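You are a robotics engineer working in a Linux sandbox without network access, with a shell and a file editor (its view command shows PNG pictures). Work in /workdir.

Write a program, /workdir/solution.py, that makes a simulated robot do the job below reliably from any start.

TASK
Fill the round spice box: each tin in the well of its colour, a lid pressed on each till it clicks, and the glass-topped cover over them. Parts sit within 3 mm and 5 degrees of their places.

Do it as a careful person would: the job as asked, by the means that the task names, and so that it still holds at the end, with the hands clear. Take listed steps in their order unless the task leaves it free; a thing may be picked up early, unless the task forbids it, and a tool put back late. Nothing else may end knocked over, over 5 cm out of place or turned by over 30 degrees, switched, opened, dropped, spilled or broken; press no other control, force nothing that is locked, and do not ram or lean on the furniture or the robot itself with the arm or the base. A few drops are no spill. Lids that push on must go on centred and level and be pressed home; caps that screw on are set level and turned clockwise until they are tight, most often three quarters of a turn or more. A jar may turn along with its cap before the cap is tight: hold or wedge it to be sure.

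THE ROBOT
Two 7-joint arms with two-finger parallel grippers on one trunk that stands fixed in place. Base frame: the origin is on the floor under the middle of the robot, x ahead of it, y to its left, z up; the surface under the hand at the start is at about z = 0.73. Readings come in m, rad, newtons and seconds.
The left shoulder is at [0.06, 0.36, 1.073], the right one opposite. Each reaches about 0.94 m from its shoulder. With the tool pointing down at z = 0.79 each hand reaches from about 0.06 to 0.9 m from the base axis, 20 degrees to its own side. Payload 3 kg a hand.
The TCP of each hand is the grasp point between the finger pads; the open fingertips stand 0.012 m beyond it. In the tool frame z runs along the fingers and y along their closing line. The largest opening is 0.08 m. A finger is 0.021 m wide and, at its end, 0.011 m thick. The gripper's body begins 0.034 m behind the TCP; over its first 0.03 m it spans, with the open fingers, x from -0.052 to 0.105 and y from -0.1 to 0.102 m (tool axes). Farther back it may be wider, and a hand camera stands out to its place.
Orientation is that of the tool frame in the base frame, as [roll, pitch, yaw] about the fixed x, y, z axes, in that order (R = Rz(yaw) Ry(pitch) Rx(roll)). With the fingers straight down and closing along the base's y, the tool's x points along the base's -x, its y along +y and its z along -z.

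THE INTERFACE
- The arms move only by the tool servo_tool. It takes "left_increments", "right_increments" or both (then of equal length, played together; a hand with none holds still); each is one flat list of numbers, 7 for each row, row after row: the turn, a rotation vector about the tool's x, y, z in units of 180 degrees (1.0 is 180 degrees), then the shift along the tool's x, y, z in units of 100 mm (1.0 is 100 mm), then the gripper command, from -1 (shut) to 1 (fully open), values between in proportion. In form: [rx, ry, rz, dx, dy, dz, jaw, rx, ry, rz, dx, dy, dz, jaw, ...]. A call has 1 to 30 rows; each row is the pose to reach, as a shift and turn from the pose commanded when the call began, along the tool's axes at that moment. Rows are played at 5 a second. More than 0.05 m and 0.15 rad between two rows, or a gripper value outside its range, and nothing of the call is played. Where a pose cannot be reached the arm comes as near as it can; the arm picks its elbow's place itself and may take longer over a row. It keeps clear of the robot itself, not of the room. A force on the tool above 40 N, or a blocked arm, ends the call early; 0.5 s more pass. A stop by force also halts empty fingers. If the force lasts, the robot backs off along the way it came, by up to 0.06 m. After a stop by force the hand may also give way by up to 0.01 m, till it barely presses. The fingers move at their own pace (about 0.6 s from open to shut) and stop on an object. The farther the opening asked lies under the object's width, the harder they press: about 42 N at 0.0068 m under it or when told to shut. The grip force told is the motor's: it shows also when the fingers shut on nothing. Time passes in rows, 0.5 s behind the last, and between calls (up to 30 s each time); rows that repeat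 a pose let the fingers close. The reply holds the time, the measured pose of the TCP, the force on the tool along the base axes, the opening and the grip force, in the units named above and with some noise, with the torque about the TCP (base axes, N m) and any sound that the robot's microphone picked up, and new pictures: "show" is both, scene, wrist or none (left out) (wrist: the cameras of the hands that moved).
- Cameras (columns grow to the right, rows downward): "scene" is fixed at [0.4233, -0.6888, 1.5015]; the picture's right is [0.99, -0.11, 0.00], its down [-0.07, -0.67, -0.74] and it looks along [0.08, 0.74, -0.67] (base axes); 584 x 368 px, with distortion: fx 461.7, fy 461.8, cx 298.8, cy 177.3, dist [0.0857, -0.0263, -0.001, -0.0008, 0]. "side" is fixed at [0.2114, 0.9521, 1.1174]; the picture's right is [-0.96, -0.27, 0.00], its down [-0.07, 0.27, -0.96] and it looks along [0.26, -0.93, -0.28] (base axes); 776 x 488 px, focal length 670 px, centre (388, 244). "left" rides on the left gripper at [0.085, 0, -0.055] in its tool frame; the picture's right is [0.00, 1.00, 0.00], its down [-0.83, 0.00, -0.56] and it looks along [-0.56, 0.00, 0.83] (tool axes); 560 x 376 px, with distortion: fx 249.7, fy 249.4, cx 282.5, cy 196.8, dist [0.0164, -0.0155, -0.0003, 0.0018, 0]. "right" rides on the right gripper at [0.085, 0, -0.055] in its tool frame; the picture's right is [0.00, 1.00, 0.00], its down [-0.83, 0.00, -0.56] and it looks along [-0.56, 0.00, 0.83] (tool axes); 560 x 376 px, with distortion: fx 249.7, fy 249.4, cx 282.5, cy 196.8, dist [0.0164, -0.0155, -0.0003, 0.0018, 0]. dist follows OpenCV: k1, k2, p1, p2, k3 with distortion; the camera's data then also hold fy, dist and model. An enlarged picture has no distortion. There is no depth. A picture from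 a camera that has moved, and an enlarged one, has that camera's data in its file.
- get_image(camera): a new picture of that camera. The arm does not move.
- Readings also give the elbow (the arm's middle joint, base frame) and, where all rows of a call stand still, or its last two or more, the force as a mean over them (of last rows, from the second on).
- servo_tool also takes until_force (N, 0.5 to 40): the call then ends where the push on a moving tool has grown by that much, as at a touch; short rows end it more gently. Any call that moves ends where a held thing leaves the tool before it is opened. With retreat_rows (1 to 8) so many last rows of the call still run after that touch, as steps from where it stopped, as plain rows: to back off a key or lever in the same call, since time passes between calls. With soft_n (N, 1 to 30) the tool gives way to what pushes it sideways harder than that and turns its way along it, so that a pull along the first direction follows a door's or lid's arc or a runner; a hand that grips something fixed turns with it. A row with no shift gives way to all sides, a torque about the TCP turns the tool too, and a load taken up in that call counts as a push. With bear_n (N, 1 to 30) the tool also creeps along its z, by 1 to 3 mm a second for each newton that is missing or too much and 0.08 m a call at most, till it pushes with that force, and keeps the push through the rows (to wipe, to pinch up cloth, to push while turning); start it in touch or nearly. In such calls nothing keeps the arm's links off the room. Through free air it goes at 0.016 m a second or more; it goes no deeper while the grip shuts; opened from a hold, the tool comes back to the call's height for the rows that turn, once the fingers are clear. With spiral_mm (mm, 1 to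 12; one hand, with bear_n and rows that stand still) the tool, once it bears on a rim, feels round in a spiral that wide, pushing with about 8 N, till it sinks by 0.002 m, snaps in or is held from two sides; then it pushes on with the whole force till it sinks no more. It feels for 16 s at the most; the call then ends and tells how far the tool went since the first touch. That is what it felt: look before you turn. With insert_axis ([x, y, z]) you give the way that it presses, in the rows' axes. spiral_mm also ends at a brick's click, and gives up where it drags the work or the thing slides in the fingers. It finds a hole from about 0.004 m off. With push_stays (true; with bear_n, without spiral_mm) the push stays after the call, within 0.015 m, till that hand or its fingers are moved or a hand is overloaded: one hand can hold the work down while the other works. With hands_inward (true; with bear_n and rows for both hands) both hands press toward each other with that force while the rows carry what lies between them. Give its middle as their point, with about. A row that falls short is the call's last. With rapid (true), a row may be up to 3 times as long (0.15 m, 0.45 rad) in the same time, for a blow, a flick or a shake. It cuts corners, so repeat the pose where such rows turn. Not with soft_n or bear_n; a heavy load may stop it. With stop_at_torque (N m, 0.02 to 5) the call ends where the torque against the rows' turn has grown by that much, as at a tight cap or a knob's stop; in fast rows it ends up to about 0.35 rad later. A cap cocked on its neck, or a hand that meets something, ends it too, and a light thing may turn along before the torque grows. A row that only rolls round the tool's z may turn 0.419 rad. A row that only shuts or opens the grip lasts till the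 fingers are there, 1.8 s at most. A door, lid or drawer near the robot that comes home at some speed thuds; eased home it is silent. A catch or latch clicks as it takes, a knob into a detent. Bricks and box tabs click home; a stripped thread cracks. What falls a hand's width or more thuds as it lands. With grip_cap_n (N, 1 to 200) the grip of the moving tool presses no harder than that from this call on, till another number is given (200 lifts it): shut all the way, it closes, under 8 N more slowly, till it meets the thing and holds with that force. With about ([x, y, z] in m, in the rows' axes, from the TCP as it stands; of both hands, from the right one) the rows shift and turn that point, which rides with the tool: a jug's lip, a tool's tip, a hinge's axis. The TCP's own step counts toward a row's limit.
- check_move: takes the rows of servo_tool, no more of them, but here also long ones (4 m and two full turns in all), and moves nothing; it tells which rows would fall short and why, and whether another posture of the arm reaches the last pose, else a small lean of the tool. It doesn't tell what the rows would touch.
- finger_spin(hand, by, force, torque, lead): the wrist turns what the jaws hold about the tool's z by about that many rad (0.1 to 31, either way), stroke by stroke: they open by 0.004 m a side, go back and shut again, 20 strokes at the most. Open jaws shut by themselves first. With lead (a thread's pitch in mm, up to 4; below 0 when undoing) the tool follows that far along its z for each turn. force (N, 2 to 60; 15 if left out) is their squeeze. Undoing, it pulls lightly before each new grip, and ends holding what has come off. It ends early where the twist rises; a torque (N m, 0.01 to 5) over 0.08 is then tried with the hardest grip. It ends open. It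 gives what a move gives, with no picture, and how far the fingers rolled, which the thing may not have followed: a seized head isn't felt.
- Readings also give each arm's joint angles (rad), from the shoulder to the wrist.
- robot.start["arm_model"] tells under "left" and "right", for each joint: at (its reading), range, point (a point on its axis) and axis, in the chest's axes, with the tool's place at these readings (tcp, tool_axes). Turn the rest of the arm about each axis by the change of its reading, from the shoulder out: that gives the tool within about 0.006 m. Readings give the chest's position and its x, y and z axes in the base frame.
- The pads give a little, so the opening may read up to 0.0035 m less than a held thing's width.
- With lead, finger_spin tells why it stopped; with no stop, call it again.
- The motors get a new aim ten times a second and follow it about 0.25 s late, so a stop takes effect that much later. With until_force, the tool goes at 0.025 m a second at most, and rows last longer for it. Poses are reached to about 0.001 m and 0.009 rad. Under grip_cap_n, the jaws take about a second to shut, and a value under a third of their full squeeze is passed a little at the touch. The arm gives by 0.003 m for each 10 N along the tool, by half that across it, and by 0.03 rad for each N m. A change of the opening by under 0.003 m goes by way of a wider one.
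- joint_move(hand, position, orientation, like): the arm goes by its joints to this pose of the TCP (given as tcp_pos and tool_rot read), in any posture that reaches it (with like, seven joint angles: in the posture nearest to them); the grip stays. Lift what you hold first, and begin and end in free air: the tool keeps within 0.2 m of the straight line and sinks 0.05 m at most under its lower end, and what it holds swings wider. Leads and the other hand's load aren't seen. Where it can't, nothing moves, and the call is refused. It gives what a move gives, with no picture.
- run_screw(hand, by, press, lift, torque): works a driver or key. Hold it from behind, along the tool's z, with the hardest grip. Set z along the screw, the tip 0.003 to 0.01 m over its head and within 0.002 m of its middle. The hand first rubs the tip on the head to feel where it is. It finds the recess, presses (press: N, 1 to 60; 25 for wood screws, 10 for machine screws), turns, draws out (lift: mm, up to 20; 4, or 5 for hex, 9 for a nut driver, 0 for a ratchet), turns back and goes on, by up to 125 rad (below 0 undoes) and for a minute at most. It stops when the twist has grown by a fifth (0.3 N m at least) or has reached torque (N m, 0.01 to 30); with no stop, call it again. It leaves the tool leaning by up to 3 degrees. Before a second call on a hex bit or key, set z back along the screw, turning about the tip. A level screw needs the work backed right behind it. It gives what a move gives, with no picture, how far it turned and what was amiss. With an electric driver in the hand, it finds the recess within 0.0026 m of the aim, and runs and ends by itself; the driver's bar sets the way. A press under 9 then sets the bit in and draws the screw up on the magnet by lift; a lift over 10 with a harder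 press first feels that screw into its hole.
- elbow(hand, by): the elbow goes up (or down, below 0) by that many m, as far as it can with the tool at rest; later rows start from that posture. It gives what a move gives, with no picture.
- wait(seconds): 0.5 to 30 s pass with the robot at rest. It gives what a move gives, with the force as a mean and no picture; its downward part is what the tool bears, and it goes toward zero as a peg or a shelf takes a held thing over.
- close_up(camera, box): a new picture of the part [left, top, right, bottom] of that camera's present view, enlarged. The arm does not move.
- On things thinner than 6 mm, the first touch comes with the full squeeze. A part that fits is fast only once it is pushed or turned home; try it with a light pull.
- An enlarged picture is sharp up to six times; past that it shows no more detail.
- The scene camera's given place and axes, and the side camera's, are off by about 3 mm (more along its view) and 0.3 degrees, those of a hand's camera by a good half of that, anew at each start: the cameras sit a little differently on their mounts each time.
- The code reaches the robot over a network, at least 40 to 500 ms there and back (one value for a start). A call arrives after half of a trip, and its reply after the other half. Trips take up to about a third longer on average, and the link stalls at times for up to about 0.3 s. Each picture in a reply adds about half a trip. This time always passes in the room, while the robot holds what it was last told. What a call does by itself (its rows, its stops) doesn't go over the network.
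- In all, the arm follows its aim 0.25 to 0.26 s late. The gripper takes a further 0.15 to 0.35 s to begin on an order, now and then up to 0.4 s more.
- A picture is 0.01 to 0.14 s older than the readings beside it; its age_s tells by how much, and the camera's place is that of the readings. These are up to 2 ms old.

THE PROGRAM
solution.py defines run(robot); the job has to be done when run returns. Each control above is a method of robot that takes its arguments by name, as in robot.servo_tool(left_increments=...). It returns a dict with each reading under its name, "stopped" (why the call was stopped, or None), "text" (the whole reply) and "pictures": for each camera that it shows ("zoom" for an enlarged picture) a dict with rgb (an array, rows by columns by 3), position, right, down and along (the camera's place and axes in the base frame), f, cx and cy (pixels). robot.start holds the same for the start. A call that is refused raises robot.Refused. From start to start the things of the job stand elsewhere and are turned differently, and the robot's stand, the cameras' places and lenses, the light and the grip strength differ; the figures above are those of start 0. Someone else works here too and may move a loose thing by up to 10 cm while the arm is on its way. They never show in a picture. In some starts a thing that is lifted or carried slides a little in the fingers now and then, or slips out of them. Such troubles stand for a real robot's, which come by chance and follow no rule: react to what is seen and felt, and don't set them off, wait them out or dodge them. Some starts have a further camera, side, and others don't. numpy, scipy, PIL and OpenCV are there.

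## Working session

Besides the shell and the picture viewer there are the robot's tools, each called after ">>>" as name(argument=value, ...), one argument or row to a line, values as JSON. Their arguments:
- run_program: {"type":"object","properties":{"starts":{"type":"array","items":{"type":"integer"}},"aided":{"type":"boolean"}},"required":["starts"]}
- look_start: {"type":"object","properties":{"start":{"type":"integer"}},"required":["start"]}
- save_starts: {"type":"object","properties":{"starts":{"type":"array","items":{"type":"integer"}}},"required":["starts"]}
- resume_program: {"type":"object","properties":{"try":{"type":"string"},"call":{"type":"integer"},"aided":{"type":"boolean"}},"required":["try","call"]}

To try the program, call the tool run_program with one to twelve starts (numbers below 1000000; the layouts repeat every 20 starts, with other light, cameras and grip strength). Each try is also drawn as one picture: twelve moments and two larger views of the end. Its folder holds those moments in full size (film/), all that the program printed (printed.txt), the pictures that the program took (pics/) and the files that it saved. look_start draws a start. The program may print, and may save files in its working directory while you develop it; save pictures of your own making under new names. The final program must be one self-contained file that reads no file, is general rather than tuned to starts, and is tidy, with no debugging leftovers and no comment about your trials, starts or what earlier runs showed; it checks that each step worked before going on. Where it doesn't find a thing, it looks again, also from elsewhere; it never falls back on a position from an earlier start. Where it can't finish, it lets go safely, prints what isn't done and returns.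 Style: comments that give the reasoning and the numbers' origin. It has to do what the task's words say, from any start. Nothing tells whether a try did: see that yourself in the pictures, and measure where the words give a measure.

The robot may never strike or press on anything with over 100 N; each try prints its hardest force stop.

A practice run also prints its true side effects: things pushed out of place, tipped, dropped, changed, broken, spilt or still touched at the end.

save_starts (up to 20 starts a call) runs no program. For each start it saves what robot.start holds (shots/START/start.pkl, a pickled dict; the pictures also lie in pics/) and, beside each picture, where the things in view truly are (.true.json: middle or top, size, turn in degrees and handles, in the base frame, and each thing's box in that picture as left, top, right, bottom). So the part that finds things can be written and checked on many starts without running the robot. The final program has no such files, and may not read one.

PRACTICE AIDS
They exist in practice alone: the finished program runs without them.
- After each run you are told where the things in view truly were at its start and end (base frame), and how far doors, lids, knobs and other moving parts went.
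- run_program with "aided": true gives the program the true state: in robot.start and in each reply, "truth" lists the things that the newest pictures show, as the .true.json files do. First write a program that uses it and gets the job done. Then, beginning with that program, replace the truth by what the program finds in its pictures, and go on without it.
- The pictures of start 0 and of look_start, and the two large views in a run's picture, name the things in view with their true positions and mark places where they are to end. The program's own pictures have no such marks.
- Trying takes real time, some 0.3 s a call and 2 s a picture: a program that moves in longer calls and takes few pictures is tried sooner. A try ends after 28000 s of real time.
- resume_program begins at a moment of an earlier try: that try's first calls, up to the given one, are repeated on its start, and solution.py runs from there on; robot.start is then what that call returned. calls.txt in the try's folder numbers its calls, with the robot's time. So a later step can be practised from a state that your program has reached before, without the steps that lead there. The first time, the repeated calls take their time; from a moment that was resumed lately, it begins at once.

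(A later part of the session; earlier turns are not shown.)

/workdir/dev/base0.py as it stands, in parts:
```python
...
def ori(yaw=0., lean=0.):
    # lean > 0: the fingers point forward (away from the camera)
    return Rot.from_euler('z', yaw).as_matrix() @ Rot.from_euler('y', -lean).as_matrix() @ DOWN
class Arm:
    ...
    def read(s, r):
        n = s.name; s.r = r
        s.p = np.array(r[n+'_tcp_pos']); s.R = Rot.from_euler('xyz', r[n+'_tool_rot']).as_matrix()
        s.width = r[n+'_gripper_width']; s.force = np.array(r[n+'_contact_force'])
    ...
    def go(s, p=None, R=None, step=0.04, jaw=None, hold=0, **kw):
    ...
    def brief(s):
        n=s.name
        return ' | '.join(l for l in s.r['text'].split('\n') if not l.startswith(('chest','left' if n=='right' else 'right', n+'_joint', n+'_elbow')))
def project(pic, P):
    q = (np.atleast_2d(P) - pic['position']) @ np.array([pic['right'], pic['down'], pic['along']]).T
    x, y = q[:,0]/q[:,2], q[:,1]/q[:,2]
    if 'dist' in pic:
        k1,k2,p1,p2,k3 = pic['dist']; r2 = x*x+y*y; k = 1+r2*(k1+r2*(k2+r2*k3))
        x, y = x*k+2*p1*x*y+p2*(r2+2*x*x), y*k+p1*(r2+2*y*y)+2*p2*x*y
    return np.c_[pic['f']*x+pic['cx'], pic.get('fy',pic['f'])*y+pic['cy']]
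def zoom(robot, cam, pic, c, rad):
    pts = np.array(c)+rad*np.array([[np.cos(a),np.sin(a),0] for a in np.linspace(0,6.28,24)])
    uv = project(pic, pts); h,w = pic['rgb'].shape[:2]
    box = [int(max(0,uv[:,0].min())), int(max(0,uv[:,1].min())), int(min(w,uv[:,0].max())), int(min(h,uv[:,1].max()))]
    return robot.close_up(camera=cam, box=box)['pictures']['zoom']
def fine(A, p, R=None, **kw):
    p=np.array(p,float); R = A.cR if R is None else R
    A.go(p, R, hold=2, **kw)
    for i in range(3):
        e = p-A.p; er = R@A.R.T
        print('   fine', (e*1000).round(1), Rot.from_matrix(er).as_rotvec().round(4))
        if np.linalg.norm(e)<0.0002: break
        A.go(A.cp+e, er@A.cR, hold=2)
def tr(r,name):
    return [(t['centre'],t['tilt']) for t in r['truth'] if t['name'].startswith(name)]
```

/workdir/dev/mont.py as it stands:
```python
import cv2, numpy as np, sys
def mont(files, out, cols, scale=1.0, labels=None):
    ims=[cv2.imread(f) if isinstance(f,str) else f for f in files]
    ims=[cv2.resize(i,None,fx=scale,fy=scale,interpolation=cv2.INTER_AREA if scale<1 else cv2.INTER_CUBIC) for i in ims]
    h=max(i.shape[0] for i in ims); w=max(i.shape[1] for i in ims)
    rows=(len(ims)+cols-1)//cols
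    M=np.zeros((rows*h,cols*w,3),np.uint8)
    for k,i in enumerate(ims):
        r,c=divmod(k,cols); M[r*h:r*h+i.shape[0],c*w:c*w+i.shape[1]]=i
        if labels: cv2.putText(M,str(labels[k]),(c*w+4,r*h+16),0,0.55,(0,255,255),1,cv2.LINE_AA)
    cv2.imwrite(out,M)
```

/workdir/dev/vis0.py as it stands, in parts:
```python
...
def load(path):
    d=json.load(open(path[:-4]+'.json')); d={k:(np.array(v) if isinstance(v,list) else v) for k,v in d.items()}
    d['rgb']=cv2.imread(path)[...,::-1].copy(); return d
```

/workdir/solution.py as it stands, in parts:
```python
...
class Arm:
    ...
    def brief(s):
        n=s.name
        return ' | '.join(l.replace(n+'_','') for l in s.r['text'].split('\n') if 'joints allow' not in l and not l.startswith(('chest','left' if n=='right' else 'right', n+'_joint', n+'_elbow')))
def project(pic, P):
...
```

```bash
cd /workdir; cut -c1-330 runs/005_start0/printed.txt | head -90
```

```text
time: 4.4 | tcp_pos: [0.4429, 0.2509, 0.8434] | tool_rot: [3.14, 0.0, 3.141] | contact_force: [0.2, -0.7, 0.2] | moment: [0.0, -0.01, -0.02] | gripper_width: 0.0617 | finger_force: 0.1
[0.443  0.2512 0.8438] [-3.142, 0.0, 3.141]
[0.443  0.2512 0.8437] [-3.142, 0.0, 3.141]
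[0.443  0.2512 0.8437] [-3.142, 0.0, 3.141]
[0.443  0.2512 0.8437] [-3.142, 0.0, 3.141]
(0, 0, 0) [ 0.   0.2 -0.3] [ 0.   0.2 -0.3] [-3.142, 0.0, 3.141]
(0, 0, 0) [ 0.   0.2 -0.3] [ 0.   0.2 -0.3] [-3.142, 0.0, 3.141]
(0, 0, 0) [ 0.   0.2 -0.3] [ 0.   0.2 -0.3] [-3.142, 0.0, 3.141]
(0, 0.3, 0) [ 0.  -0.1 -0.3] [ 0.  -0.1 -0.3] [-3.142, 0.0, 3.141]
(0, 0.3, 0) [ 0.  -0.4 -0.3] [ 0.  -0.4 -0.3] [-3.142, 0.0, 3.141]
(0, 0.3, 0) [ 0.  -0.7 -0.3] [ 0.  -0.7 -0.3] [-3.142, 0.0, 3.141]
(0, 0.3, 0) [ 0.3  0.3 -0.3] [ 0.3  0.3 -0.3] [-3.142, 0.0, 3.141]
(0, -0.3, 0) [ 0.3  0.6 -0.3] [ 0.3  0.6 -0.3] [-3.142, 0.0, 3.141]
(0, -0.3, 0) [ 0.2 -0.3 -0.2] [ 0.2 -0.2 -0.2] [-3.142, 0.0, 3.141]
(0, -0.3, 0) [ 0.2  0.1 -0.2] [ 0.2  0.1 -0.2] [-3.142, 0.0, 3.141]
(0, -0.3, 0) [ 0.2  0.4 -0.2] [ 0.2  0.4 -0.2] [-3.142, 0.0, 3.141]
(0.3, 0, 0) [-0.1  0.4 -0.2] [-0.1  0.4 -0.2] [-3.142, 0.0, 3.141]
(0.3, 0, 0) [-0.4  0.4 -0.2] [-0.4  0.4 -0.2] [-3.142, 0.0, 3.141]
(0.3, 0, 0) [ 0.3  0.3 -0.3] [ 0.4  0.3 -0.3] [-3.142, 0.0, 3.141]
(0.3, 0, 0) [ 0.1  0.3 -0.3] [ 0.1  0.3 -0.3] [-3.142, 0.0, 3.141]
(-0.3, 0, 0) [ 0.4  0.3 -0.3] [ 0.4  0.3 -0.3] [-3.142, 0.0, 3.141]
(-0.3, 0, 0) [ 0.6 -0.3 -0.2] [ 0.6 -0.1 -0.2] [-3.142, 0.0, 3.141]
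(-0.3, 0, 0) [ 0.9 -0.1 -0.2] [ 0.9 -0.2 -0.2] [-3.142, 0.0, 3.141]
(-0.3, 0, 0) [ 0.2 -0.1 -0.2] [ 0.2  0.  -0.3] [-3.142, 0.0, 3.141]
(0, 0, -0.3) [ 0.2  0.  -0. ] [ 0.2  0.  -0. ] [-3.142, 0.0, 3.141]
(0, 0, -0.3) [0.2 0.  0.3] [0.2 0.  0.3] [-3.142, 0.0, 3.141]
(0, 0, -0.3) [0.2 0.  0.6] [0.2 0.  0.6] [-3.142, 0.0, 3.141]
   fine [-0.2  0.   0.3] [-0.0004  0.      0.0006]
   fine [-0.2  0.   0.3] [-0.0004  0.      0.0006]
   fine [-0.2  0.  -0.9] [-0.0004  0.      0.0006]
tin_hi time: 60.4 | tcp_pos: [0.4431, 0.251, 0.8438] | tool_rot: [-3.142, 0.0, 3.141] | contact_force: [0.7, 0.8, -0.1] | mean force: [-0.06, -0.33, 0.05] | moment: [0.02, -0.01, 0.0] | gripper_width: 0.0617 | finger_force: 0.0
   fine [-0.5 -0.3  0.8] [-0.0004  0.      0.0006]
   fine [ 0.5 -0.3 -0.8] [-0.0004  0.      0.0006]
   fine [-0.7 -0.1  0.3] [-0.0004  0.      0.0006]
tin_lo time: 65.7 | tcp_pos: [0.4428, 0.2502, 0.7998] | tool_rot: [-3.142, 0.0, 3.141] | contact_force: [0.7, -0.4, 0.1] | mean force: [0.21, -0.33, -0.02] | moment: [-0.01, 0.0, -0.01] | gripper_width: 0.0617 | finger_force: 0.1
time: 67.6 | tcp_pos: [0.4425, 0.2505, 0.7693] | tool_rot: [-3.142, 0.0, 3.141] | contact_force: [0.0, -1.2, 0.1] | moment: [-0.01, -0.02, -0.03] | gripper_width: 0.0617 | finger_force: 0.0
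time: 69.8 | tcp_pos: [0.4425, 0.2505, 0.7693] | tool_rot: [-3.142, 0.0, 3.141] | contact_force: [0.1, -0.3, 0.1] | mean force: [-0.12, 0.02, 0.13] | moment: [0.01, -0.02, 0.0] | gripper_width: 0.0447 | finger_force: 22.8
tin_grip time: 69.8 | tcp_pos: [0.4425, 0.2505, 0.7693] | tool_rot: [-3.142, 0.0, 3.141] | contact_force: [0.1, -0.3, 0.1] | mean force: [-0.12, 0.02, 0.13] | moment: [0.01, -0.02, 0.0] | gripper_width: 0.0447 | finger_force: 22.8
time: 73.5 | tcp_pos: [0.4432, 0.2499, 0.8281] | tool_rot: [-3.142, 0.0, 3.141] | contact_force: [-0.4, 0.1, -0.4] | mean force: [0.47, 0.14, -0.68] | moment: [0.01, 0.02, 0.0] | gripper_width: 0.0447 | finger_force: 22.8
   fine [0.  1.8 1.3] [-0.0004  0.      0.0006]
   fine [-0.2 -0.5  0.3] [-0.0004  0.      0.0006]
   fine [-0.3 -0.5 -0.6] [-0.0004  0.      0.0006]
tin_held time: 79.2 | tcp_pos: [0.4534, 0.0783, 0.8036] | tool_rot: [-3.142, 0.0, 3.141] | contact_force: [0.4, -0.4, 0.6] | mean force: [0.2, -0.34, -0.27] | moment: [-0.03, -0.01, -0.03] | gripper_width: 0.0447 | finger_force: 22.9
tin_held time: 79.2 | tcp_pos: [0.4534, 0.0783, 0.8036] | tool_rot: [-3.142, 0.0, 3.141] | contact_force: [0.4, -0.4, 0.6] | mean force: [0.2, -0.34, -0.27] | moment: [-0.03, -0.01, -0.03] | gripper_width: 0.0447 | finger_force: 22.9
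[([0.454, 0.078, 0.786], 0)]
  stopped: stopped in row 8 (left hand): the force on the tool changed by as much as was asked; the commanded pose now lies on the row's line, as far along as the tool got
time: 82.3 | tcp_pos: [0.453, 0.0778, 0.7815] | tool_rot: [-3.142, 0.0, 3.141] | contact_force: [0.3, -0.6, -0.1] | moment: [0.0, 0.01, -0.02] | gripper_width: 0.0447 | finger_force: 23.1 | stopped in row 8 (left hand): the force on the tool changed by as much as was asked; the commanded pose now lies on the row's line, as far a
[([0.453, 0.078, 0.764], 0)]
time: 84.0 | tcp_pos: [0.4531, 0.0787, 0.7814] | tool_rot: [-3.142, 0.0, 3.141] | contact_force: [0.9, 0.4, 0.5] | mean force: [-0.31, -0.63, 0.09] | moment: [-0.01, 0.04, -0.02] | gripper_width: 0.0556 | finger_force: 0.0
tin_in time: 85.4 | tcp_pos: [0.4527, 0.079, 0.8307] | tool_rot: [-3.142, 0.0, 3.141] | contact_force: [1.0, 0.0, -1.0] | moment: [0.04, -0.03, -0.01] | gripper_width: 0.0556 | finger_force: 0.0
[([0.453, 0.078, 0.764], 0)]
   fine [ 1.6 -0.2  0.3] [-0.0004  0.      0.0006]
   fine [-0.1 -0.3  0.3] [-0.0004  0.002   0.0006]
   fine [-0.1 -0.3  0.2] [-0.0004  0.002   0.0006]
lid_hi time: 92.6 | tcp_pos: [0.6231, 0.1803, 0.8117] | tool_rot: [-3.142, 0.002, 3.141] | contact_force: [0.1, -0.6, 0.5] | mean force: [-0.06, 0.04, -0.2] | moment: [-0.05, -0.03, 0.0] | gripper_width: 0.0655 | finger_force: 0.1
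   fine [ 0.7 -0.7  0.2] [-0.0004  0.      0.0006]
   fine [0.4 0.5 0. ] [-0.0004  0.      0.0006]
   fine [ 0.2 -0.7 -0.2] [-0.0004  0.002   0.0006]
lid_lo time: 97.9 | tcp_pos: [0.6235, 0.1794, 0.7718] | tool_rot: [-3.142, 0.002, 3.141] | contact_force: [-0.2, 0.3, -0.4] | mean force: [0.04, 0.3, 0.23] | moment: [0.01, 0.01, -0.01] | gripper_width: 0.0655 | finger_force: 0.0
time: 99.7 | tcp_pos: [0.6235, 0.1793, 0.7438] | tool_rot: [-3.142, 0.002, 3.141] | contact_force: [-0.4, 0.2, -0.1] | moment: [0.01, -0.01, -0.01] | gripper_width: 0.0655 | finger_force: 0.0
time: 101.2 | tcp_pos: [0.6235, 0.1794, 0.7437] | tool_rot: [-3.142, 0.002, 3.141] | contact_force: [-0.2, 0.1, -0.9] | mean force: [-0.21, -0.04, -0.14] | moment: [-0.02, 0.03, 0.01] | gripper_width: 0.0494 | finger_force: 42.1
lid_grip time: 101.2 | tcp_pos: [0.6235, 0.1794, 0.7437] | tool_rot: [-3.142, 0.002, 3.141] | contact_force: [-0.2, 0.1, -0.9] | mean force: [-0.21, -0.04, -0.14] | moment: [-0.02, 0.03, 0.01] | gripper_width: 0.0494 | finger_force: 42.1
  stopped: stopped in row 6 (left hand): the held thing left the tool; the commanded pose is now the measured one
   fine [-0.2  0.6  1. ] [-0.0004 -0.002  -0.0016]
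   fine [-0.4 -0.4 -0.6] [-0.0004 -0.002  -0.0016]
   fine [ 0.5  0.7 -0.2] [-0.0004  0.004   0.0056]
lid_held time: 110.1 | tcp_pos: [0.4538, 0.0779, 0.8041] | tool_rot: [-3.141, 0.003, -3.138] | contact_force: [-0.4, 0.1, 0.6] | mean force: [0.17, -0.05, 0.11] | moment: [0.02, -0.01, 0.0] | gripper_width: 0.0 | finger_force: 31.0
[([0.635, 0.27, 0.736], 0), ([0.624, 0.179, 0.736], 0), ([0.635, 0.365, 0.736], 0), ([0.641, 0.016, 0.736], 0), ([0.613, -0.062, 0.736], 0), ([0.752, -0.254, 0.736], 0), ([0.669, -0.213, 0.736], 0)]
  stopped: stopped in row 4 (left hand): the force on the tool changed by as much as was asked; the commanded pose now lies on the row's line, as far along as the tool got
time: 112.0 | tcp_pos: [0.4532, 0.0776, 0.7981] | tool_rot: [-3.141, 0.001, -3.138] | contact_force: [0.1, 0.3, 0.4] | moment: [0.01, 0.01, 0.03] | gripper_width: 0.0 | finger_force: 30.3 | stopped in row 4 (left hand): the force on the tool changed by as much as was asked; the commanded pose now lies on the row's line, as far a
[([0.635, 0.27, 0.736], 0), ([0.624, 0.179, 0.736], 0), ([0.635, 0.365, 0.736], 0), ([0.641, 0.016, 0.736], 0), ([0.613, -0.062, 0.736], 0), ([0.752, -0.254, 0.736], 0), ([0.669, -0.213, 0.736], 0)]
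0.7971 time: 113.4 | tcp_pos: [0.4525, 0.0782, 0.7979] | tool_rot: [-3.14, 0.003, -3.138] | contact_force: [-0.5, -2.6, 2.5] | mean force: [-0.36, -1.51, 2.53] | moment: [-0.07, 0.01, 0.03] | gripper_width: 0.0 | finger_force: 30.7
0.7961 time: 114.6 | tcp_pos: [0.4525, 0.0782, 0.7979] | tool_rot: [-3.14, 0.003, -3.138] | contact_force: [-0.6, -2.4, 2.3] | mean force: [0.11, -1.72, 2.71] | moment: [-0.05, 0.01, 0.01] | gripper_width: 0.0 | finger_force: 30.8
0.7951 time: 115.8 | tcp_pos: [0.4526, 0.0781, 0.7979] | tool_rot: [-3.14, 0.003, -3.138] | contact_force: [-1.3, -3.0, 4.6] | mean force: [-1.1, -2.27, 4.93] | moment: [-0.01, 0.04, -0.03] | gripper_width: 0.0 | finger_force: 30.5
0.7941 time: 117.0 | tcp_pos: [0.4526, 0.0781, 0.7979] | tool_rot: [-3.14, 0.001, -3.138] | contact_force: [-2.0, -1.2, 7.6] | mean force: [-1.76, -1.85, 7.25] | moment: [-0.02, 0.11, 0.02] | gripper_width: 0.0 | finger_force: 30.5
0.7931 time: 118.2 | tcp_pos: [0.4527, 0.0781, 0.7979] | tool_rot: [-3.141, 0.001, -3.138] | contact_force: [-4.9, 0.0, 11.3] | mean force: [-5.37, -0.15, 10.88] | moment: [0.0, 0.11, 0.0] | gripper_width: 0.0 | finger_force: 30.9
0.7921 time: 119.4 | tcp_pos: [0.4527, 0.0781, 0.7979] | tool_rot: [-3.141, 0.001, -3.138] | contact_force: [-6.0, -0.3, 13.6] | mean force: [-5.99, 0.39, 13.59] | moment: [-0.02, 0.16, 0.03] | gripper_width: 0.0 | finger_force: 30.8
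0.7911 time: 120.6 | tcp_pos: [0.4528, 0.0781, 0.7979] | tool_rot: [-3.141, 0.001, -3.138] | contact_force: [-7.3, 1.2, 16.3] | mean force: [-6.53, 0.42, 15.96] | moment: [0.01, 0.15, 0.03] | gripper_width: 0.0 | finger_force: 30.3
0.7901 time: 121.8 | tcp_pos: [0.4528, 0.0781, 0.7979] | tool_rot: [-3.14, 0.001, -3.138] | contact_force: [-4.5, 1.0, 16.9] | mean force: [-4.65, 1.15, 17.88] | moment: [0.02, 0.18, 0.0] | gripper_width: 0.0 | finger_force: 30.6
0.7891 time: 123.0 | tcp_pos: [0.4528, 0.0781, 0.7979] | tool_rot: [-3.14, 0.001, -3.138] | contact_force: [-5.8, 1.5, 20.7] | mean force: [-5.71, 1.04, 20.12] | moment: [0.05, 0.17, -0.02] | gripper_width: 0.0 | finger_force: 30.6
0.7881 time: 124.2 | tcp_pos: [0.4528, 0.0781, 0.7978] | tool_rot: [-3.14, 0.001, -3.138] | contact_force: [-6.0, 2.9, 22.0] | mean force: [-6.68, 1.9, 22.75] | moment: [0.07, 0.2, 0.02] | gripper_width: 0.0 | finger_force: 30.6
0.7871 time: 125.4 | tcp_pos: [0.4529, 0.0781, 0.7978] | tool_rot: [-3.141, 0.001, -3.138] | contact_force: [-7.8, 6.1, 27.3] | mean force: [-7.6, 5.71, 28.4] | moment: [0.11, 0.19, 0.0] | gripper_width: 0.0 | finger_force: 30.8
0.7861 time: 126.6 | tcp_pos: [0.4529, 0.0781, 0.7978] | tool_rot: [-3.14, 0.003, -3.138] | contact_force: [-5.4, 3.4, 29.0] | mean force: [-5.92, 3.58, 29.59] | moment: [0.08, 0.22, 0.0] | gripper_width: 0.0 | finger_force: 31.0
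0.7851 time: 127.8 | tcp_pos: [0.453, 0.078, 0.7978] | tool_rot: [-3.14, 0.003, -3.138] | contact_force: [-8.6, 3.6, 31.4] | mean force: [-8.56, 3.58, 30.46] | moment: [0.07, 0.23, 0.03] | gripper_width: 0.0 | finger_force: 30.4
[([0.635, 0.27, 0.736], 0), ([0.624, 0.179, 0.736], 0), ([0.635, 0.365, 0.736], 0), ([0.641, 0.016, 0.736], 0), ([0.613, -0.062, 0.736], 0), ([0.752, -0.254, 0.736], 0), ([0.669, -0.213, 0.736], 0)]
time: 130.4 | tcp_pos: [0.4536, 0.078, 0.7971] | tool_rot: [3.14, 0.0, -3.138] | contact_force: [0.2, 0.3, -0.1] | mean force: [-0.26, 0.21, 0.41] | moment: [-0.01, 0.01, 0.0] | gripper_width: 0.06 | finger_force: 0.1
lid_on time: 131.8 | tcp_pos: [0.4536, 0.0783, 0.8359] | tool_rot: [-3.141, 0.0, -3.138] | contact_force: [0.2, 0.5, 0.1] | moment: [0.0, 0.03, -0.01] | gripper_width: 0.06 | finger_force: 0.0
[([0.635, 0.27, 0.736], 0), ([0.624, 0.179, 0.736], 0), ([0.635, 0.365, 0.736], 0), ([0.641, 0.016, 0.736], 0), ([0.613, -0.062, 0.736], 0), ([0.752, -0.254, 0.736], 0), ([0.669, -0.213, 0.736], 0)]
```

```bash
cd /workdir; python3 -c "
import sys,pickle; sys.path.insert(0,'dev')
from mont import *
log=pickle.load(open('runs/005_start0/log.pkl','rb'))
ims=[cv2.resize(l[4]['rgb'][...,::-1],None,fx=330/l[4]['rgb'].shape[0],fy=330/l[4]['rgb'].shape[0],interpolation=cv2.INTER_AREA) for l in log]
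k=[0,1,2,3,4,6,8,10,11,12,13,len(log)-1]
print([(i,l[0]) for i,l in enumerate(log)])
mont([ims[i] for i in k],'dev/m0.png',3,labels=[log[i][0] for i in k])
"; grep -n . runs/005_start0/calls.txt | sed -n 95,108p
```

```text
[(0, 'tin_hi'), (1, 'tin_lo'), (2, 'tin_grip'), (3, 'side'), (4, 'tin_held'), (5, 'tin_held'), (6, 'side'), (7, 'side'), (8, 'tin_in'), (9, 'side'), (10, 'lid_hi'), (11, 'lid_lo'), (12, 'lid_grip'), (13, 'side'), (14, 'lid_held'), (15, 'side'), (16, 'side'), (17, 'side'), (18, 'lid_on'), (19, 'side'), (20, 'side')]
95:95 96.7 s servo_tool
96:96 97.9 s servo_tool
97:97 98.0 s get_image
98:98 98.2 s close_up
99:99 99.7 s servo_tool
100:100 101.2 s servo_tool
101:101 101.4 s get_image
102:102 101.5 s close_up
103:103 101.7 s close_up
104:104 104.2 s servo_tool
105:105 106.4 s servo_tool
106:106 107.6 s servo_tool
107:107 108.8 s servo_tool
108:108 110.1 s servo_tool
```

View /workdir/dev/m0.png

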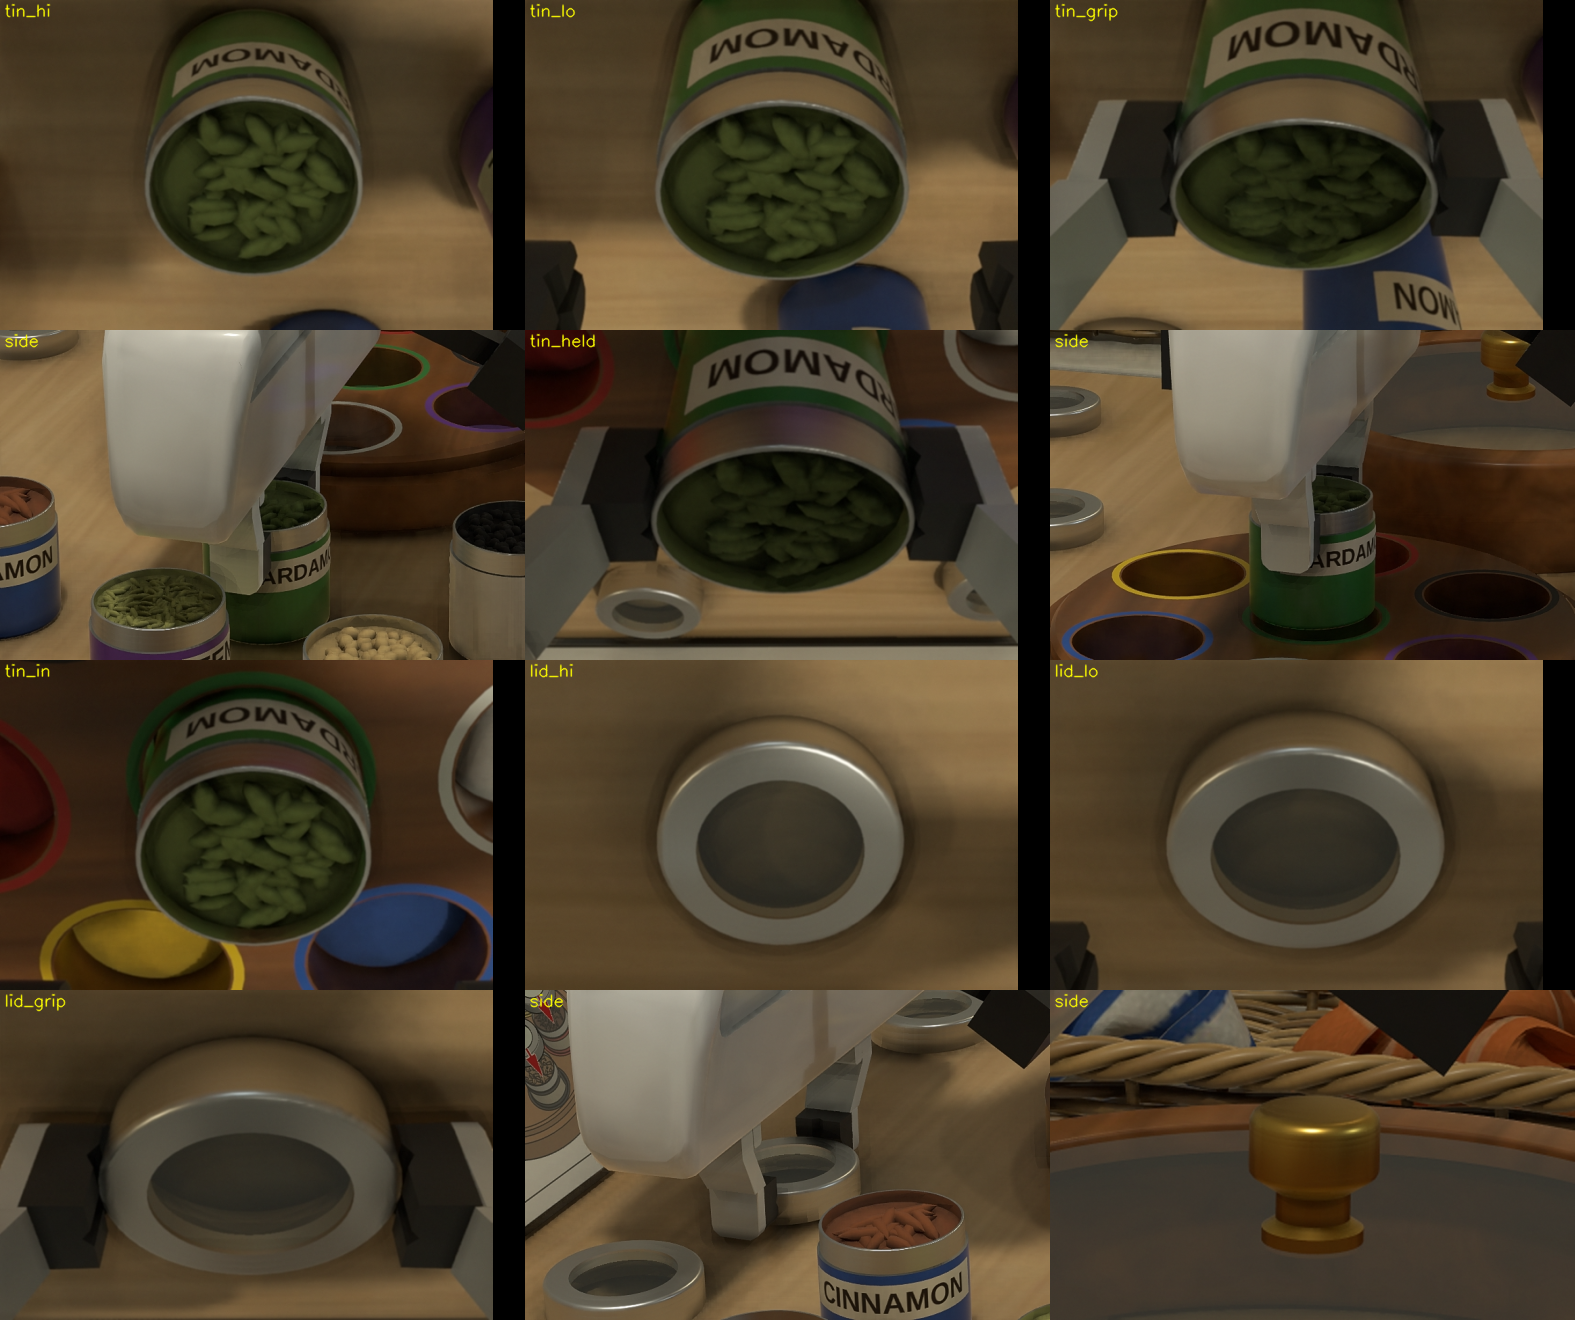

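```bash
cd /workdir; python3 - <<'E'
s=open('/workdir/dev/base0.py').read()
s=s.replace("if not l.startswith(('chest',","if 'joints allow' not in l and not l.startswith(('chest','stopped',").replace("return ' | '.join(l for","return ' | '.join(l.replace(n+'_','') for")
s=s[:s.index('def fine')]+'''def fine(A, p, R=None, **kw):
    p=np.array(p,float); R = A.cR if R is None else R
    A.go(p+[0,0,0.002], R, hold=2, **kw)
    e=(p-A.p)*[1,1,0]
    A.go(p+e, hold=2)
    print('   fine',(e*1000).round(1),((p-A.p)*1000).round(1))
def tr(r,name):
    return [(t['centre'],t['tilt']) for t in r['truth'] if t['name'].startswith(name)]
'''
open('/workdir/dev/base0.py','w').write(s)
E
cat dev/base0.py - > solution.py <<'E'
def run(robot):
    L, R = Arm(robot,'left'), Arm(robot,'right'); L.jaw=0
    B = np.array([0.4531,0.0778,0.76])
    log=[]
    SIDE=robot.get_image(camera='side')['pictures']['side']
    def shot(A, tag, c, rad):
        r = robot.get_image(camera=A.name); p = r['pictures'][A.name]
        z = zoom(robot,A.name,p,c,rad); log.append((tag, A.name, A.p, A.R, z)); return p
    def side(c,rad=0.06):
        pic=SIDE; u,v=project(pic,c)[0]; h=rad*pic['f']/np.linalg.norm(c-pic['position'])
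        r=robot.close_up(camera='side', box=[int(u-1.5*h),int(v-h),int(u+1.5*h),int(v+h)]); log.append(('side','side',None,None,r['pictures']['zoom'])); return r
    near=lambda r,c: min(tr(r,'window'),key=lambda t:np.linalg.norm(np.array(t[0])-c))
    for i in range(3):
        L.go(L.cp+[0,0,0.08], step=0.015); print(L.brief())
        if L.width>0.04: break
        r=side(np.array([0.623,0.18,0.742])); c=near(r,[0.623,0.18,0.742]); print(c); c=np.array(c[0]); c[2]=0.7438
        L.go(jaw=0.066,hold=2); fine(L,c+[0,0,0.02],ori()); L.go(L.cp-[0,0,0.02],step=0.01,hold=1); L.go(jaw=0,hold=2)
    fine(L,[B[0],B[1],0.807], ori()); shot(L,'lid_held',L.p-[0,0,0.002],0.04); r=side(L.p-[0,0,0.01]); print(near(r,B))
    L.go(L.cp-[0,0,0.03], step=0.003, until_force=3); print(L.brief()); r=side(L.p); print(near(r,B))
    for i in range(14):
        L.go(L.cp-[0,0,0.0011], hold=2, until_force=25); print(L.cp[2].round(4), L.brief())
        if L.force[2]>30: break
    r=side(L.p); print(near(r,B))
    L.go(L.cp+[0,0,0.008],hold=1); print(L.brief())
    L.go(jaw=0.06, hold=2); print(L.brief())
    L.go(L.cp+[0,0,0.05], step=0.015); shot(L,'lid_on',B+[0,0,0.026],0.04); r=side(B); print(near(r,B))
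    L.go([0.4,0.4,0.98])
    c=np.array([0.429,-0.168,0.806])
    R.go(c+[0,0,0.1],ori(),jaw=0.06,hold=2); shot(R,'cover_hi',c,0.04); shot(R,'cover_hi',c-[0,0,0.03],0.12)
    fine(R,c+[0,0,0.03],ori()); shot(R,'cover_lo',c,0.025)
    R.go(R.cp-[0,0,0.036],step=0.01,hold=1); R.go(jaw=0,hold=2); print(R.brief()); side(c,0.04)
    R.go(R.cp+[0,0,0.08],step=0.015,hold=3); print(R.brief()); shot(R,'cover_held',R.p,0.025)
    fine(R,[B[0],B[1],0.88],ori()); r=side(B+[0,0,0.05],0.12); print(tr(r,'glass')); shot(R,'cover_held',R.p,0.025)
    fine(R,[B[0],B[1],0.838],ori()); r=side(B+[0,0,0.03],0.12); print(tr(r,'glass')); shot(R,'cover_held',R.p,0.12)
    R.go(R.cp-[0,0,0.03],step=0.003,until_force=6); print(R.brief());r=side(B+[0,0,0.03],0.12); print(tr(r,'glass'))
    R.go(jaw=0.06,hold=2); R.go(R.cp+[0,0,0.1],hold=2); shot(R,'done',B+[0,0,0.04],0.12)
    pickle.dump(log, open('log.pkl','wb'))
E
```

```text
(no output)
```

>>> resume_program(
  try="runs/005_start0",
  call=100,
  aided=true,
)

```text
start 0: the program ran to its end; ended at 167 s after 69 calls; force stops 0; side effects: none; picture: runs/006_start0/film.png
truly, at the start (base frame, m): round spice block middle [0.453, 0.077, 0.745], turned -86.0 degrees; green cardamom tin middle [0.443, 0.251, 0.752], turned -119.0 degrees; red cloves tin middle [0.712, 0.349, 0.752], turned -90.0 degrees; yellow ginger tin middle [0.378, 0.341, 0.752], turned -121.0 degrees; blue cinnamon tin middle [0.539, 0.274, 0.752], turned -157.0 degrees; white pepper tin middle [0.353, 0.245, 0.752], turned 54.0 degrees; purple fennel tin middle [0.455, 0.328, 0.752], turned -72.0 degrees; black nutmeg tin middle [0.539, 0.359, 0.752], turned 20.0 degrees; glass-topped cover middle [0.429, -0.168, 0.768], turned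 -94.0 degrees; window lid middle [0.635, 0.27, 0.736], turned 105.0 degrees; window lid middle [0.623, 0.18, 0.736], turned 126.0 degrees; window lid middle [0.635, 0.365, 0.736], turned -9.0 degrees; window lid middle [0.641, 0.016, 0.736], turned 103.0 degrees; window lid middle [0.613, -0.062, 0.736], turned 96.0 degrees; window lid middle [0.752, -0.254, 0.736], turned -86.0 degrees; window lid middle [0.669, -0.213, 0.736], turned 12.0 degrees
truly, at the end (base frame, m): round spice block middle [0.453, 0.077, 0.745], turned -86.0 degrees; green cardamom tin middle [0.452, 0.077, 0.764], turned -119.0 degrees; red cloves tin middle [0.712, 0.349, 0.752], turned -90.0 degrees; yellow ginger tin middle [0.378, 0.341, 0.752], turned -121.0 degrees; blue cinnamon tin middle [0.539, 0.274, 0.752], turned -157.0 degrees; white pepper tin middle [0.353, 0.245, 0.752], turned 54.0 degrees; purple fennel tin middle [0.455, 0.328, 0.752], turned -72.0 degrees; black nutmeg tin middle [0.539, 0.359, 0.752], turned 20.0 degrees; glass-topped cover middle [0.454, 0.077, 0.79], turned -94.0 degrees; window lid middle [0.635, 0.27, 0.736], turned 105.0 degrees; window lid middle [0.452, 0.077, 0.784], turned 128.0 degrees; window lid middle [0.635, 0.365, 0.736], turned -9.0 degrees; window lid middle [0.641, 0.016, 0.736], turned 103.0 degrees; window lid middle [0.613, -0.062, 0.736], turned 96.0 degrees; window lid middle [0.752, -0.254, 0.736], turned -86.0 degrees; window lid middle [0.669, -0.213, 0.736], turned 12.0 degrees
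 moment: [0.03, 0.03, 0.01] | gripper_width: 0.0492 | finger_force: 41.1
0.787 time: 130.8 | tcp_pos: [0.4535, 0.0765, 0.7915] | tool_rot: [-3.141, 0.0, -3.142] | contact_force: [-0.3, 1.2, 8.7] | mean force: [0.34, 1.34, 9.27] | moment: [0.04, 0.11, 0.02] | gripper_width: 0.0492 | finger_force: 41.6
0.7859 time: 132.0 | tcp_pos: [0.4536, 0.0764, 0.7914] | tool_rot: [-3.141, 0.002, -3.142] | contact_force: [-1.0, 1.5, 11.0] | mean force: [-0.62, 2.14, 11.99] | moment: [0.05, 0.06, 0.01] | gripper_width: 0.0492 | finger_force: 41.5
0.7848 time: 133.2 | tcp_pos: [0.4537, 0.0764, 0.7914] | tool_rot: [-3.141, 0.002, -3.142] | contact_force: [-0.9, 2.9, 15.0] | mean force: [-1.06, 2.91, 14.83] | moment: [0.08, 0.09, 0.01] | gripper_width: 0.0492 | finger_force: 41.8
0.7837 time: 134.4 | tcp_pos: [0.4539, 0.0763, 0.7917] | tool_rot: [-3.141, 0.002, -3.142] | contact_force: [-1.3, 3.7, 15.9] | mean force: [-1.8, 3.16, 16.53] | moment: [0.06, 0.04, -0.01] | gripper_width: 0.0492 | finger_force: 41.3
([0.453, 0.076, 0.784], 0)
time: 135.6 | tcp_pos: [0.4533, 0.0772, 0.792] | tool_rot: [-3.141, 0.002, -3.142] | contact_force: [2.5, -1.8, -1.2] | moment: [-0.03, -0.07, 0.01] | gripper_width: 0.0492 | finger_force: 41.9
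time: 137.2 | tcp_pos: [0.4534, 0.0772, 0.7921] | tool_rot: [-3.141, 0.002, -3.142] | contact_force: [0.2, -0.4, -0.8] | mean force: [0.48, -0.12, -0.22] | moment: [0.0, 0.01, -0.01] | gripper_width: 0.06 | finger_force: 0.0
([0.452, 0.077, 0.784], 0)
   fine [ 0.9  0.  -0. ] [0.  0.3 0.3]
time: 150.9 | tcp_pos: [0.4292, -0.1682, 0.8002] | tool_rot: [3.142, 0.0, -3.14] | contact_force: [-0.4, 0.0, -0.1] | mean force: [-0.45, 0.07, 0.23] | moment: [-0.32, 0.0, 0.06] | gripper_width: 0.0268 | finger_force: 41.9
time: 153.5 | tcp_pos: [0.4297, -0.1681, 0.8795] | tool_rot: [3.142, 0.0, -3.142] | contact_force: [-0.2, -0.3, -4.3] | mean force: [0.15, 0.06, -3.89] | moment: [0.0, 0.0, -0.01] | gripper_width: 0.0268 | finger_force: 41.6
   fine [ 0.4 -0.6 -0. ] [ 0.5  0.7 -2.5]
[([0.452, 0.077, 0.85], 0)]
   fine [ 0.2 -0.5 -0. ] [ 0.4  0.7 -0.3]
[([0.453, 0.077, 0.806], 0)]
  stopped: stopped in row 8 (right hand): the force on the tool changed by as much as was asked; the commanded pose now lies on the row's line, as far along as the tool got
time: 163.2 | tcp_pos: [0.4538, 0.0771, 0.8222] | tool_rot: [3.142, 0.0, -3.14] | contact_force: [0.5, -0.2, -3.7] | moment: [0.01, 0.03, -0.01] | gripper_width: 0.0268 | finger_force: 41.9
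[([0.453, 0.077, 0.79], 0)]
```

```bash
cd /workdir; cut -c1-260 runs/006_start0/printed.txt | head -22 | sed 's/| tool_rot[^|]*//; s/| moment[^|]*//'; python3 -c "
import sys,pickle; sys.path.insert(0,'dev')
from mont import *
log=pickle.load(open('runs/006_start0/log.pkl','rb'))
ims=[cv2.resize(l[4]['rgb'][...,::-1],None,fx=300/l[4]['rgb'].shape[0],fy=300/l[4]['rgb'].shape[0],interpolation=cv2.INTER_AREA) for l in log]
print([(i,l[0]) for i,l in enumerate(log)])
k=[i for i,l in enumerate(log) if l[0]!='side']+[len(log)-4,len(log)-2]
mont([ims[i] for i in k],'dev/m0.png',3,labels=[log[i][0] for i in k])
"
```

```text
  stopped: stopped in row 6 (left hand): the held thing left the tool; the commanded pose is now the measured one
time: 102.7 | tcp_pos: [0.6246, 0.1807, 0.8229] | contact_force: [0.4, -0.7, -0.5] | gripper_width: 0.0 | finger_force: 26.1
([0.622, 0.183, 0.736], 0)
   fine [ 1.2 -1.6 -0. ] [-0.6  1.1  0.1]
time: 112.2 | tcp_pos: [0.6231, 0.1817, 0.8228] | contact_force: [0.2, -0.6, -0.6] | gripper_width: 0.0492 | finger_force: 41.9
   fine [ 0.  -1.2 -0. ] [ 0.1 -0.2  0.1]
([0.452, 0.078, 0.799], 0)
  stopped: stopped in row 5 (left hand): the force on the tool changed by as much as was asked; the commanded pose now lies on the row's line, as far along as the tool got
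time: 117.4 | tcp_pos: [0.4532, 0.0766, 0.7991] | contact_force: [1.5, 0.2, 1.0] | gripper_width: 0.0492 | finger_force: 41.5
([0.452, 0.077, 0.791], 1)
0.798 time: 118.8 | tcp_pos: [0.4532, 0.0768, 0.7985] | contact_force: [1.1, 0.6, 0.5] | mean force: [0.57, 0.3, 0.68] | gripper_width: 0.0492 | finger_force: 41.7
0.7969 time: 120.0 | tcp_pos: [0.4535, 0.0769, 0.7979] | contact_force: [0.8, 0.4, 1.5] | mean force: [0.99, 0.51, 1.54] | gripper_width: 0.0492 | finger_force: 41.3
0.7958 time: 121.2 | tcp_pos: [0.4532, 0.077, 0.7959] | contact_force: [0.4, -0.2, 0.1] | mean force: [0.4, -0.13, -0.16] | gripper_width: 0.0492 | finger_force: 42.7
0.7947 time: 122.4 | tcp_pos: [0.4531, 0.0768, 0.795] | contact_force: [0.0, 0.3, -0.2] | mean force: [0.41, -0.03, -0.16] | gripper_width: 0.0492 | finger_force: 41.9
0.7936 time: 123.6 | tcp_pos: [0.4534, 0.0769, 0.7939] | contact_force: [0.4, -0.1, 0.3] | mean force: [0.1, 0.1, -0.18] | gripper_width: 0.0492 | finger_force: 41.8
0.7925 time: 124.8 | tcp_pos: [0.4534, 0.077, 0.7932] | contact_force: [0.9, -0.1, 0.4] | mean force: [0.61, 0.08, 0.57] | gripper_width: 0.0492 | finger_force: 41.9
0.7914 time: 126.0 | tcp_pos: [0.4532, 0.0768, 0.7919] | contact_force: [-0.4, 2.1, 3.6] | mean force: [0.21, 1.28, 3.36] | gripper_width: 0.0492 | finger_force: 41.7 | heard: snap
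0.7903 time: 127.2 | tcp_pos: [0.453, 0.0768, 0.7919] | contact_force: [0.7, 0.2, 4.6] | mean force: [1.28, 1.2, 4.84] | gripper_width: 0.0492 | finger_force: 42.1
0.7892 time: 128.4 | tcp_pos: [0.4536, 0.0767, 0.7915] | contact_force: [0.1, 1.9, 6.9] | mean force: [0.37, 1.3, 6.5] | gripper_width: 0.0492 | finger_force: 41.7
0.7881 time: 129.6 | tcp_pos: [0.4535, 0.0766, 0.7915] | contact_force: [0.7, 1.8, 7.1] | mean force: [0.85, 1.14, 6.39] | gripper_width: 0.0492 | finger_force: 41.1
0.787 time: 130.8 | tcp_pos: [0.4535, 0.0765, 0.7915] | contact_force: [-0.3, 1.2, 8.7] | mean force: [0.34, 1.34, 9.27] | gripper_width: 0.0492 | finger_force: 41.6
0.7859 time: 132.0 | tcp_pos: [0.4536, 0.0764, 0.7914] | contact_force: [-1.0, 1.5, 11.0] | mean force: [-0.62, 2.14, 11.99] | gripper_width: 0.0492 | finger_force: 41.5
[(0, 'side'), (1, 'lid_held'), (2, 'side'), (3, 'side'), (4, 'side'), (5, 'lid_on'), (6, 'side'), (7, 'cover_hi'), (8, 'cover_hi'), (9, 'cover_lo'), (10, 'side'), (11, 'cover_held'), (12, 'side'), (13, 'cover_held'), (14, 'side'), (15, 'cover_held'), (16, 'side'), (17, 'done')]
```

View /workdir/dev/m0.png

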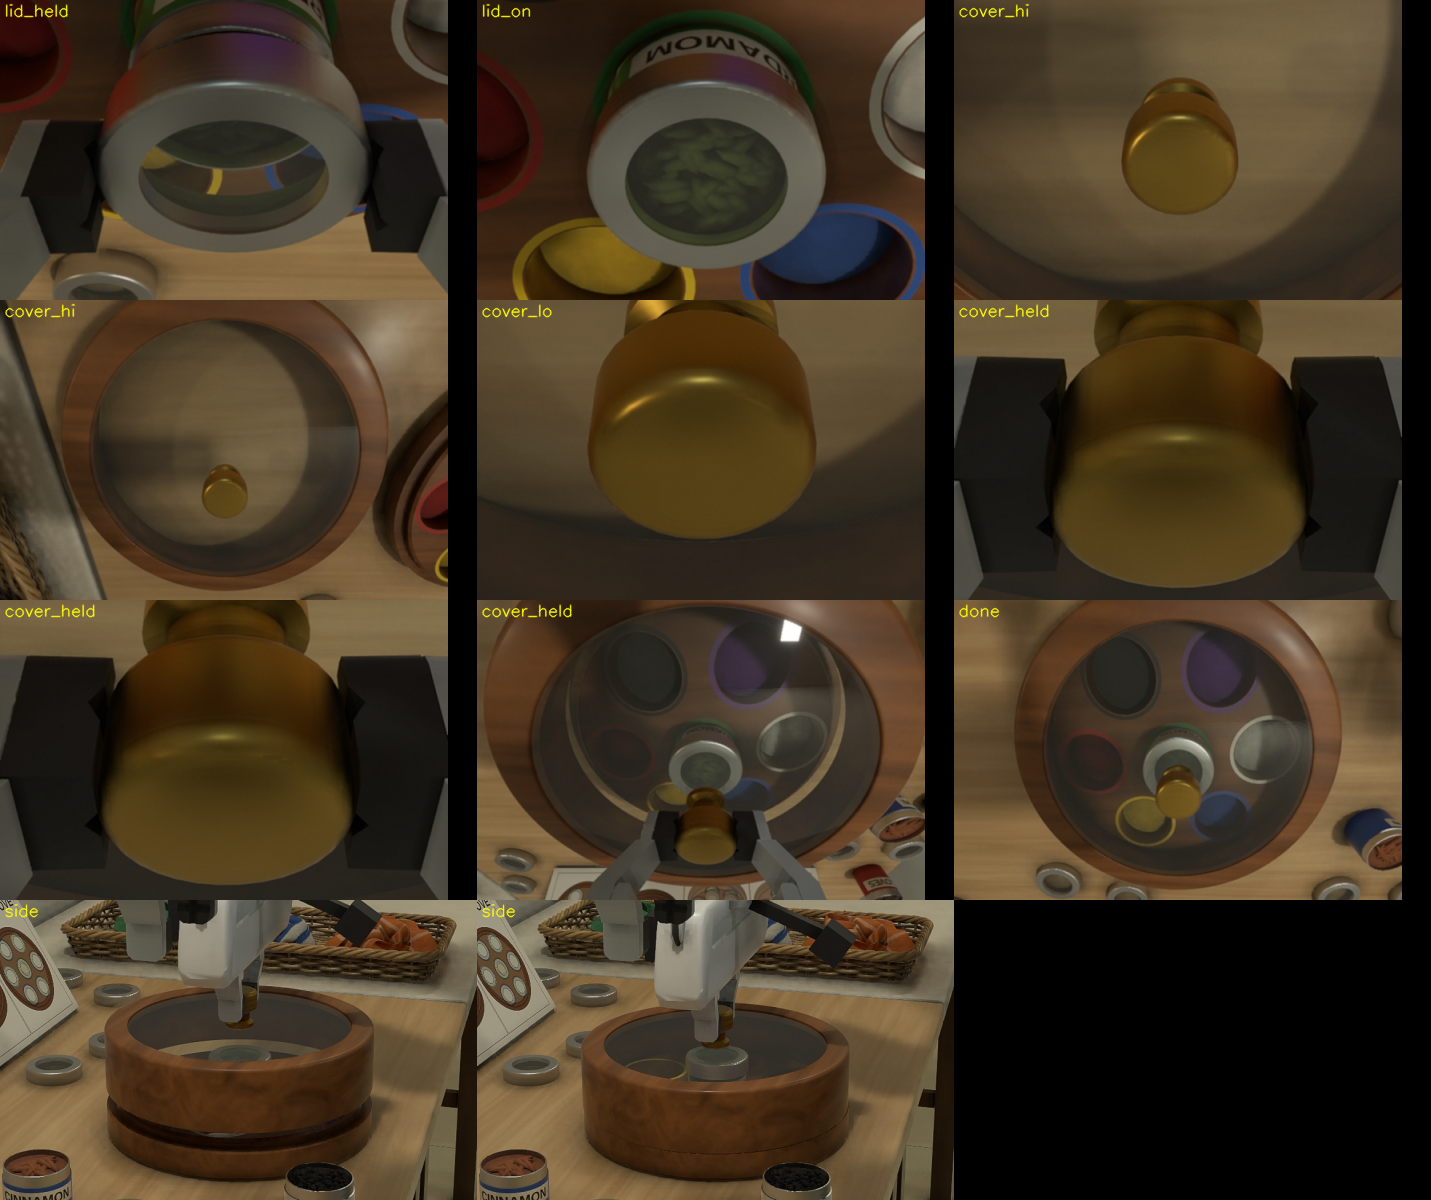

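```bash
cd /workdir; cat dev/base0.py - > solution.py <<'E'
def run(robot):
    L, R = Arm(robot,'left'), Arm(robot,'right')
    T = {t['name']: t for t in robot.start['truth']}
    B = np.array(T['round spice block']['centre']); B[2]=0.76
    log=[]
    def shot(A, tag):
        p = robot.get_image(camera=A.name)['pictures'][A.name]; log.append((tag, A.name, A.p, A.R, p)); return p
    def calib(A,sg):
        for yaw,lean,h,dx in ((0,-0.45,0.22,0),(-1.2,-0.1,0.15,0),(1.2,-0.1,0.15,0)):
            Ro = ori(yaw,lean); along = Ro@[-0.5612,0,0.8277]
            cam = B - along*h/-along[2]
            A.go(cam - Ro@[0.085,0,-0.055], Ro, hold=2)
            p=dict(robot.start['pictures'][A.name]); C=A.R@np.array([[0,1,0],[-0.8277,0,-0.5612],[-0.5612,0,0.8277]]).T
            p.update(position=A.p+A.R@[0.085,0,-0.055],right=C[:,0],down=C[:,1],along=C[:,2])
            z = zoom(robot,A.name,p,B,0.105); log.append(('calib',A.name,A.p,A.R,z))
    L.go([0.42,0.25,1.03], ori(0,-0.3), hold=1,jaw=0.08); R.go([0.42,-0.25,1.03], ori(0,-0.3),hold=1,jaw=0.08)
    shot(L,'s1'); shot(R,'s1')
    L.go([B[0]+0.17,B[1]+0.27,1.03], ori(0,-0.3), hold=1); R.go([B[0]+0.17,B[1]-0.3,1.03], ori(0,-0.3),hold=1)
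    shot(L,'s2'); shot(R,'s2')
    R.go([0.35,-0.45,1.03], ori(0,0))
    L.go([B[0]+0.12,B[1]+0.06,1.03], ori(0,-0.3), hold=1); shot(L,'s3')
    calib(L,1); L.go(L.cp+[0,0,0.08]); L.go([0.35,0.45,1.03], ori(0,0))
    R.go([B[0]+0.12,B[1]-0.1,1.03], ori(0,-0.3), hold=1); shot(R,'s3')
    calib(R,-1)
    pickle.dump((log,robot.start['truth']), open('log.pkl','wb'))
E
```

```text
(no output)
```

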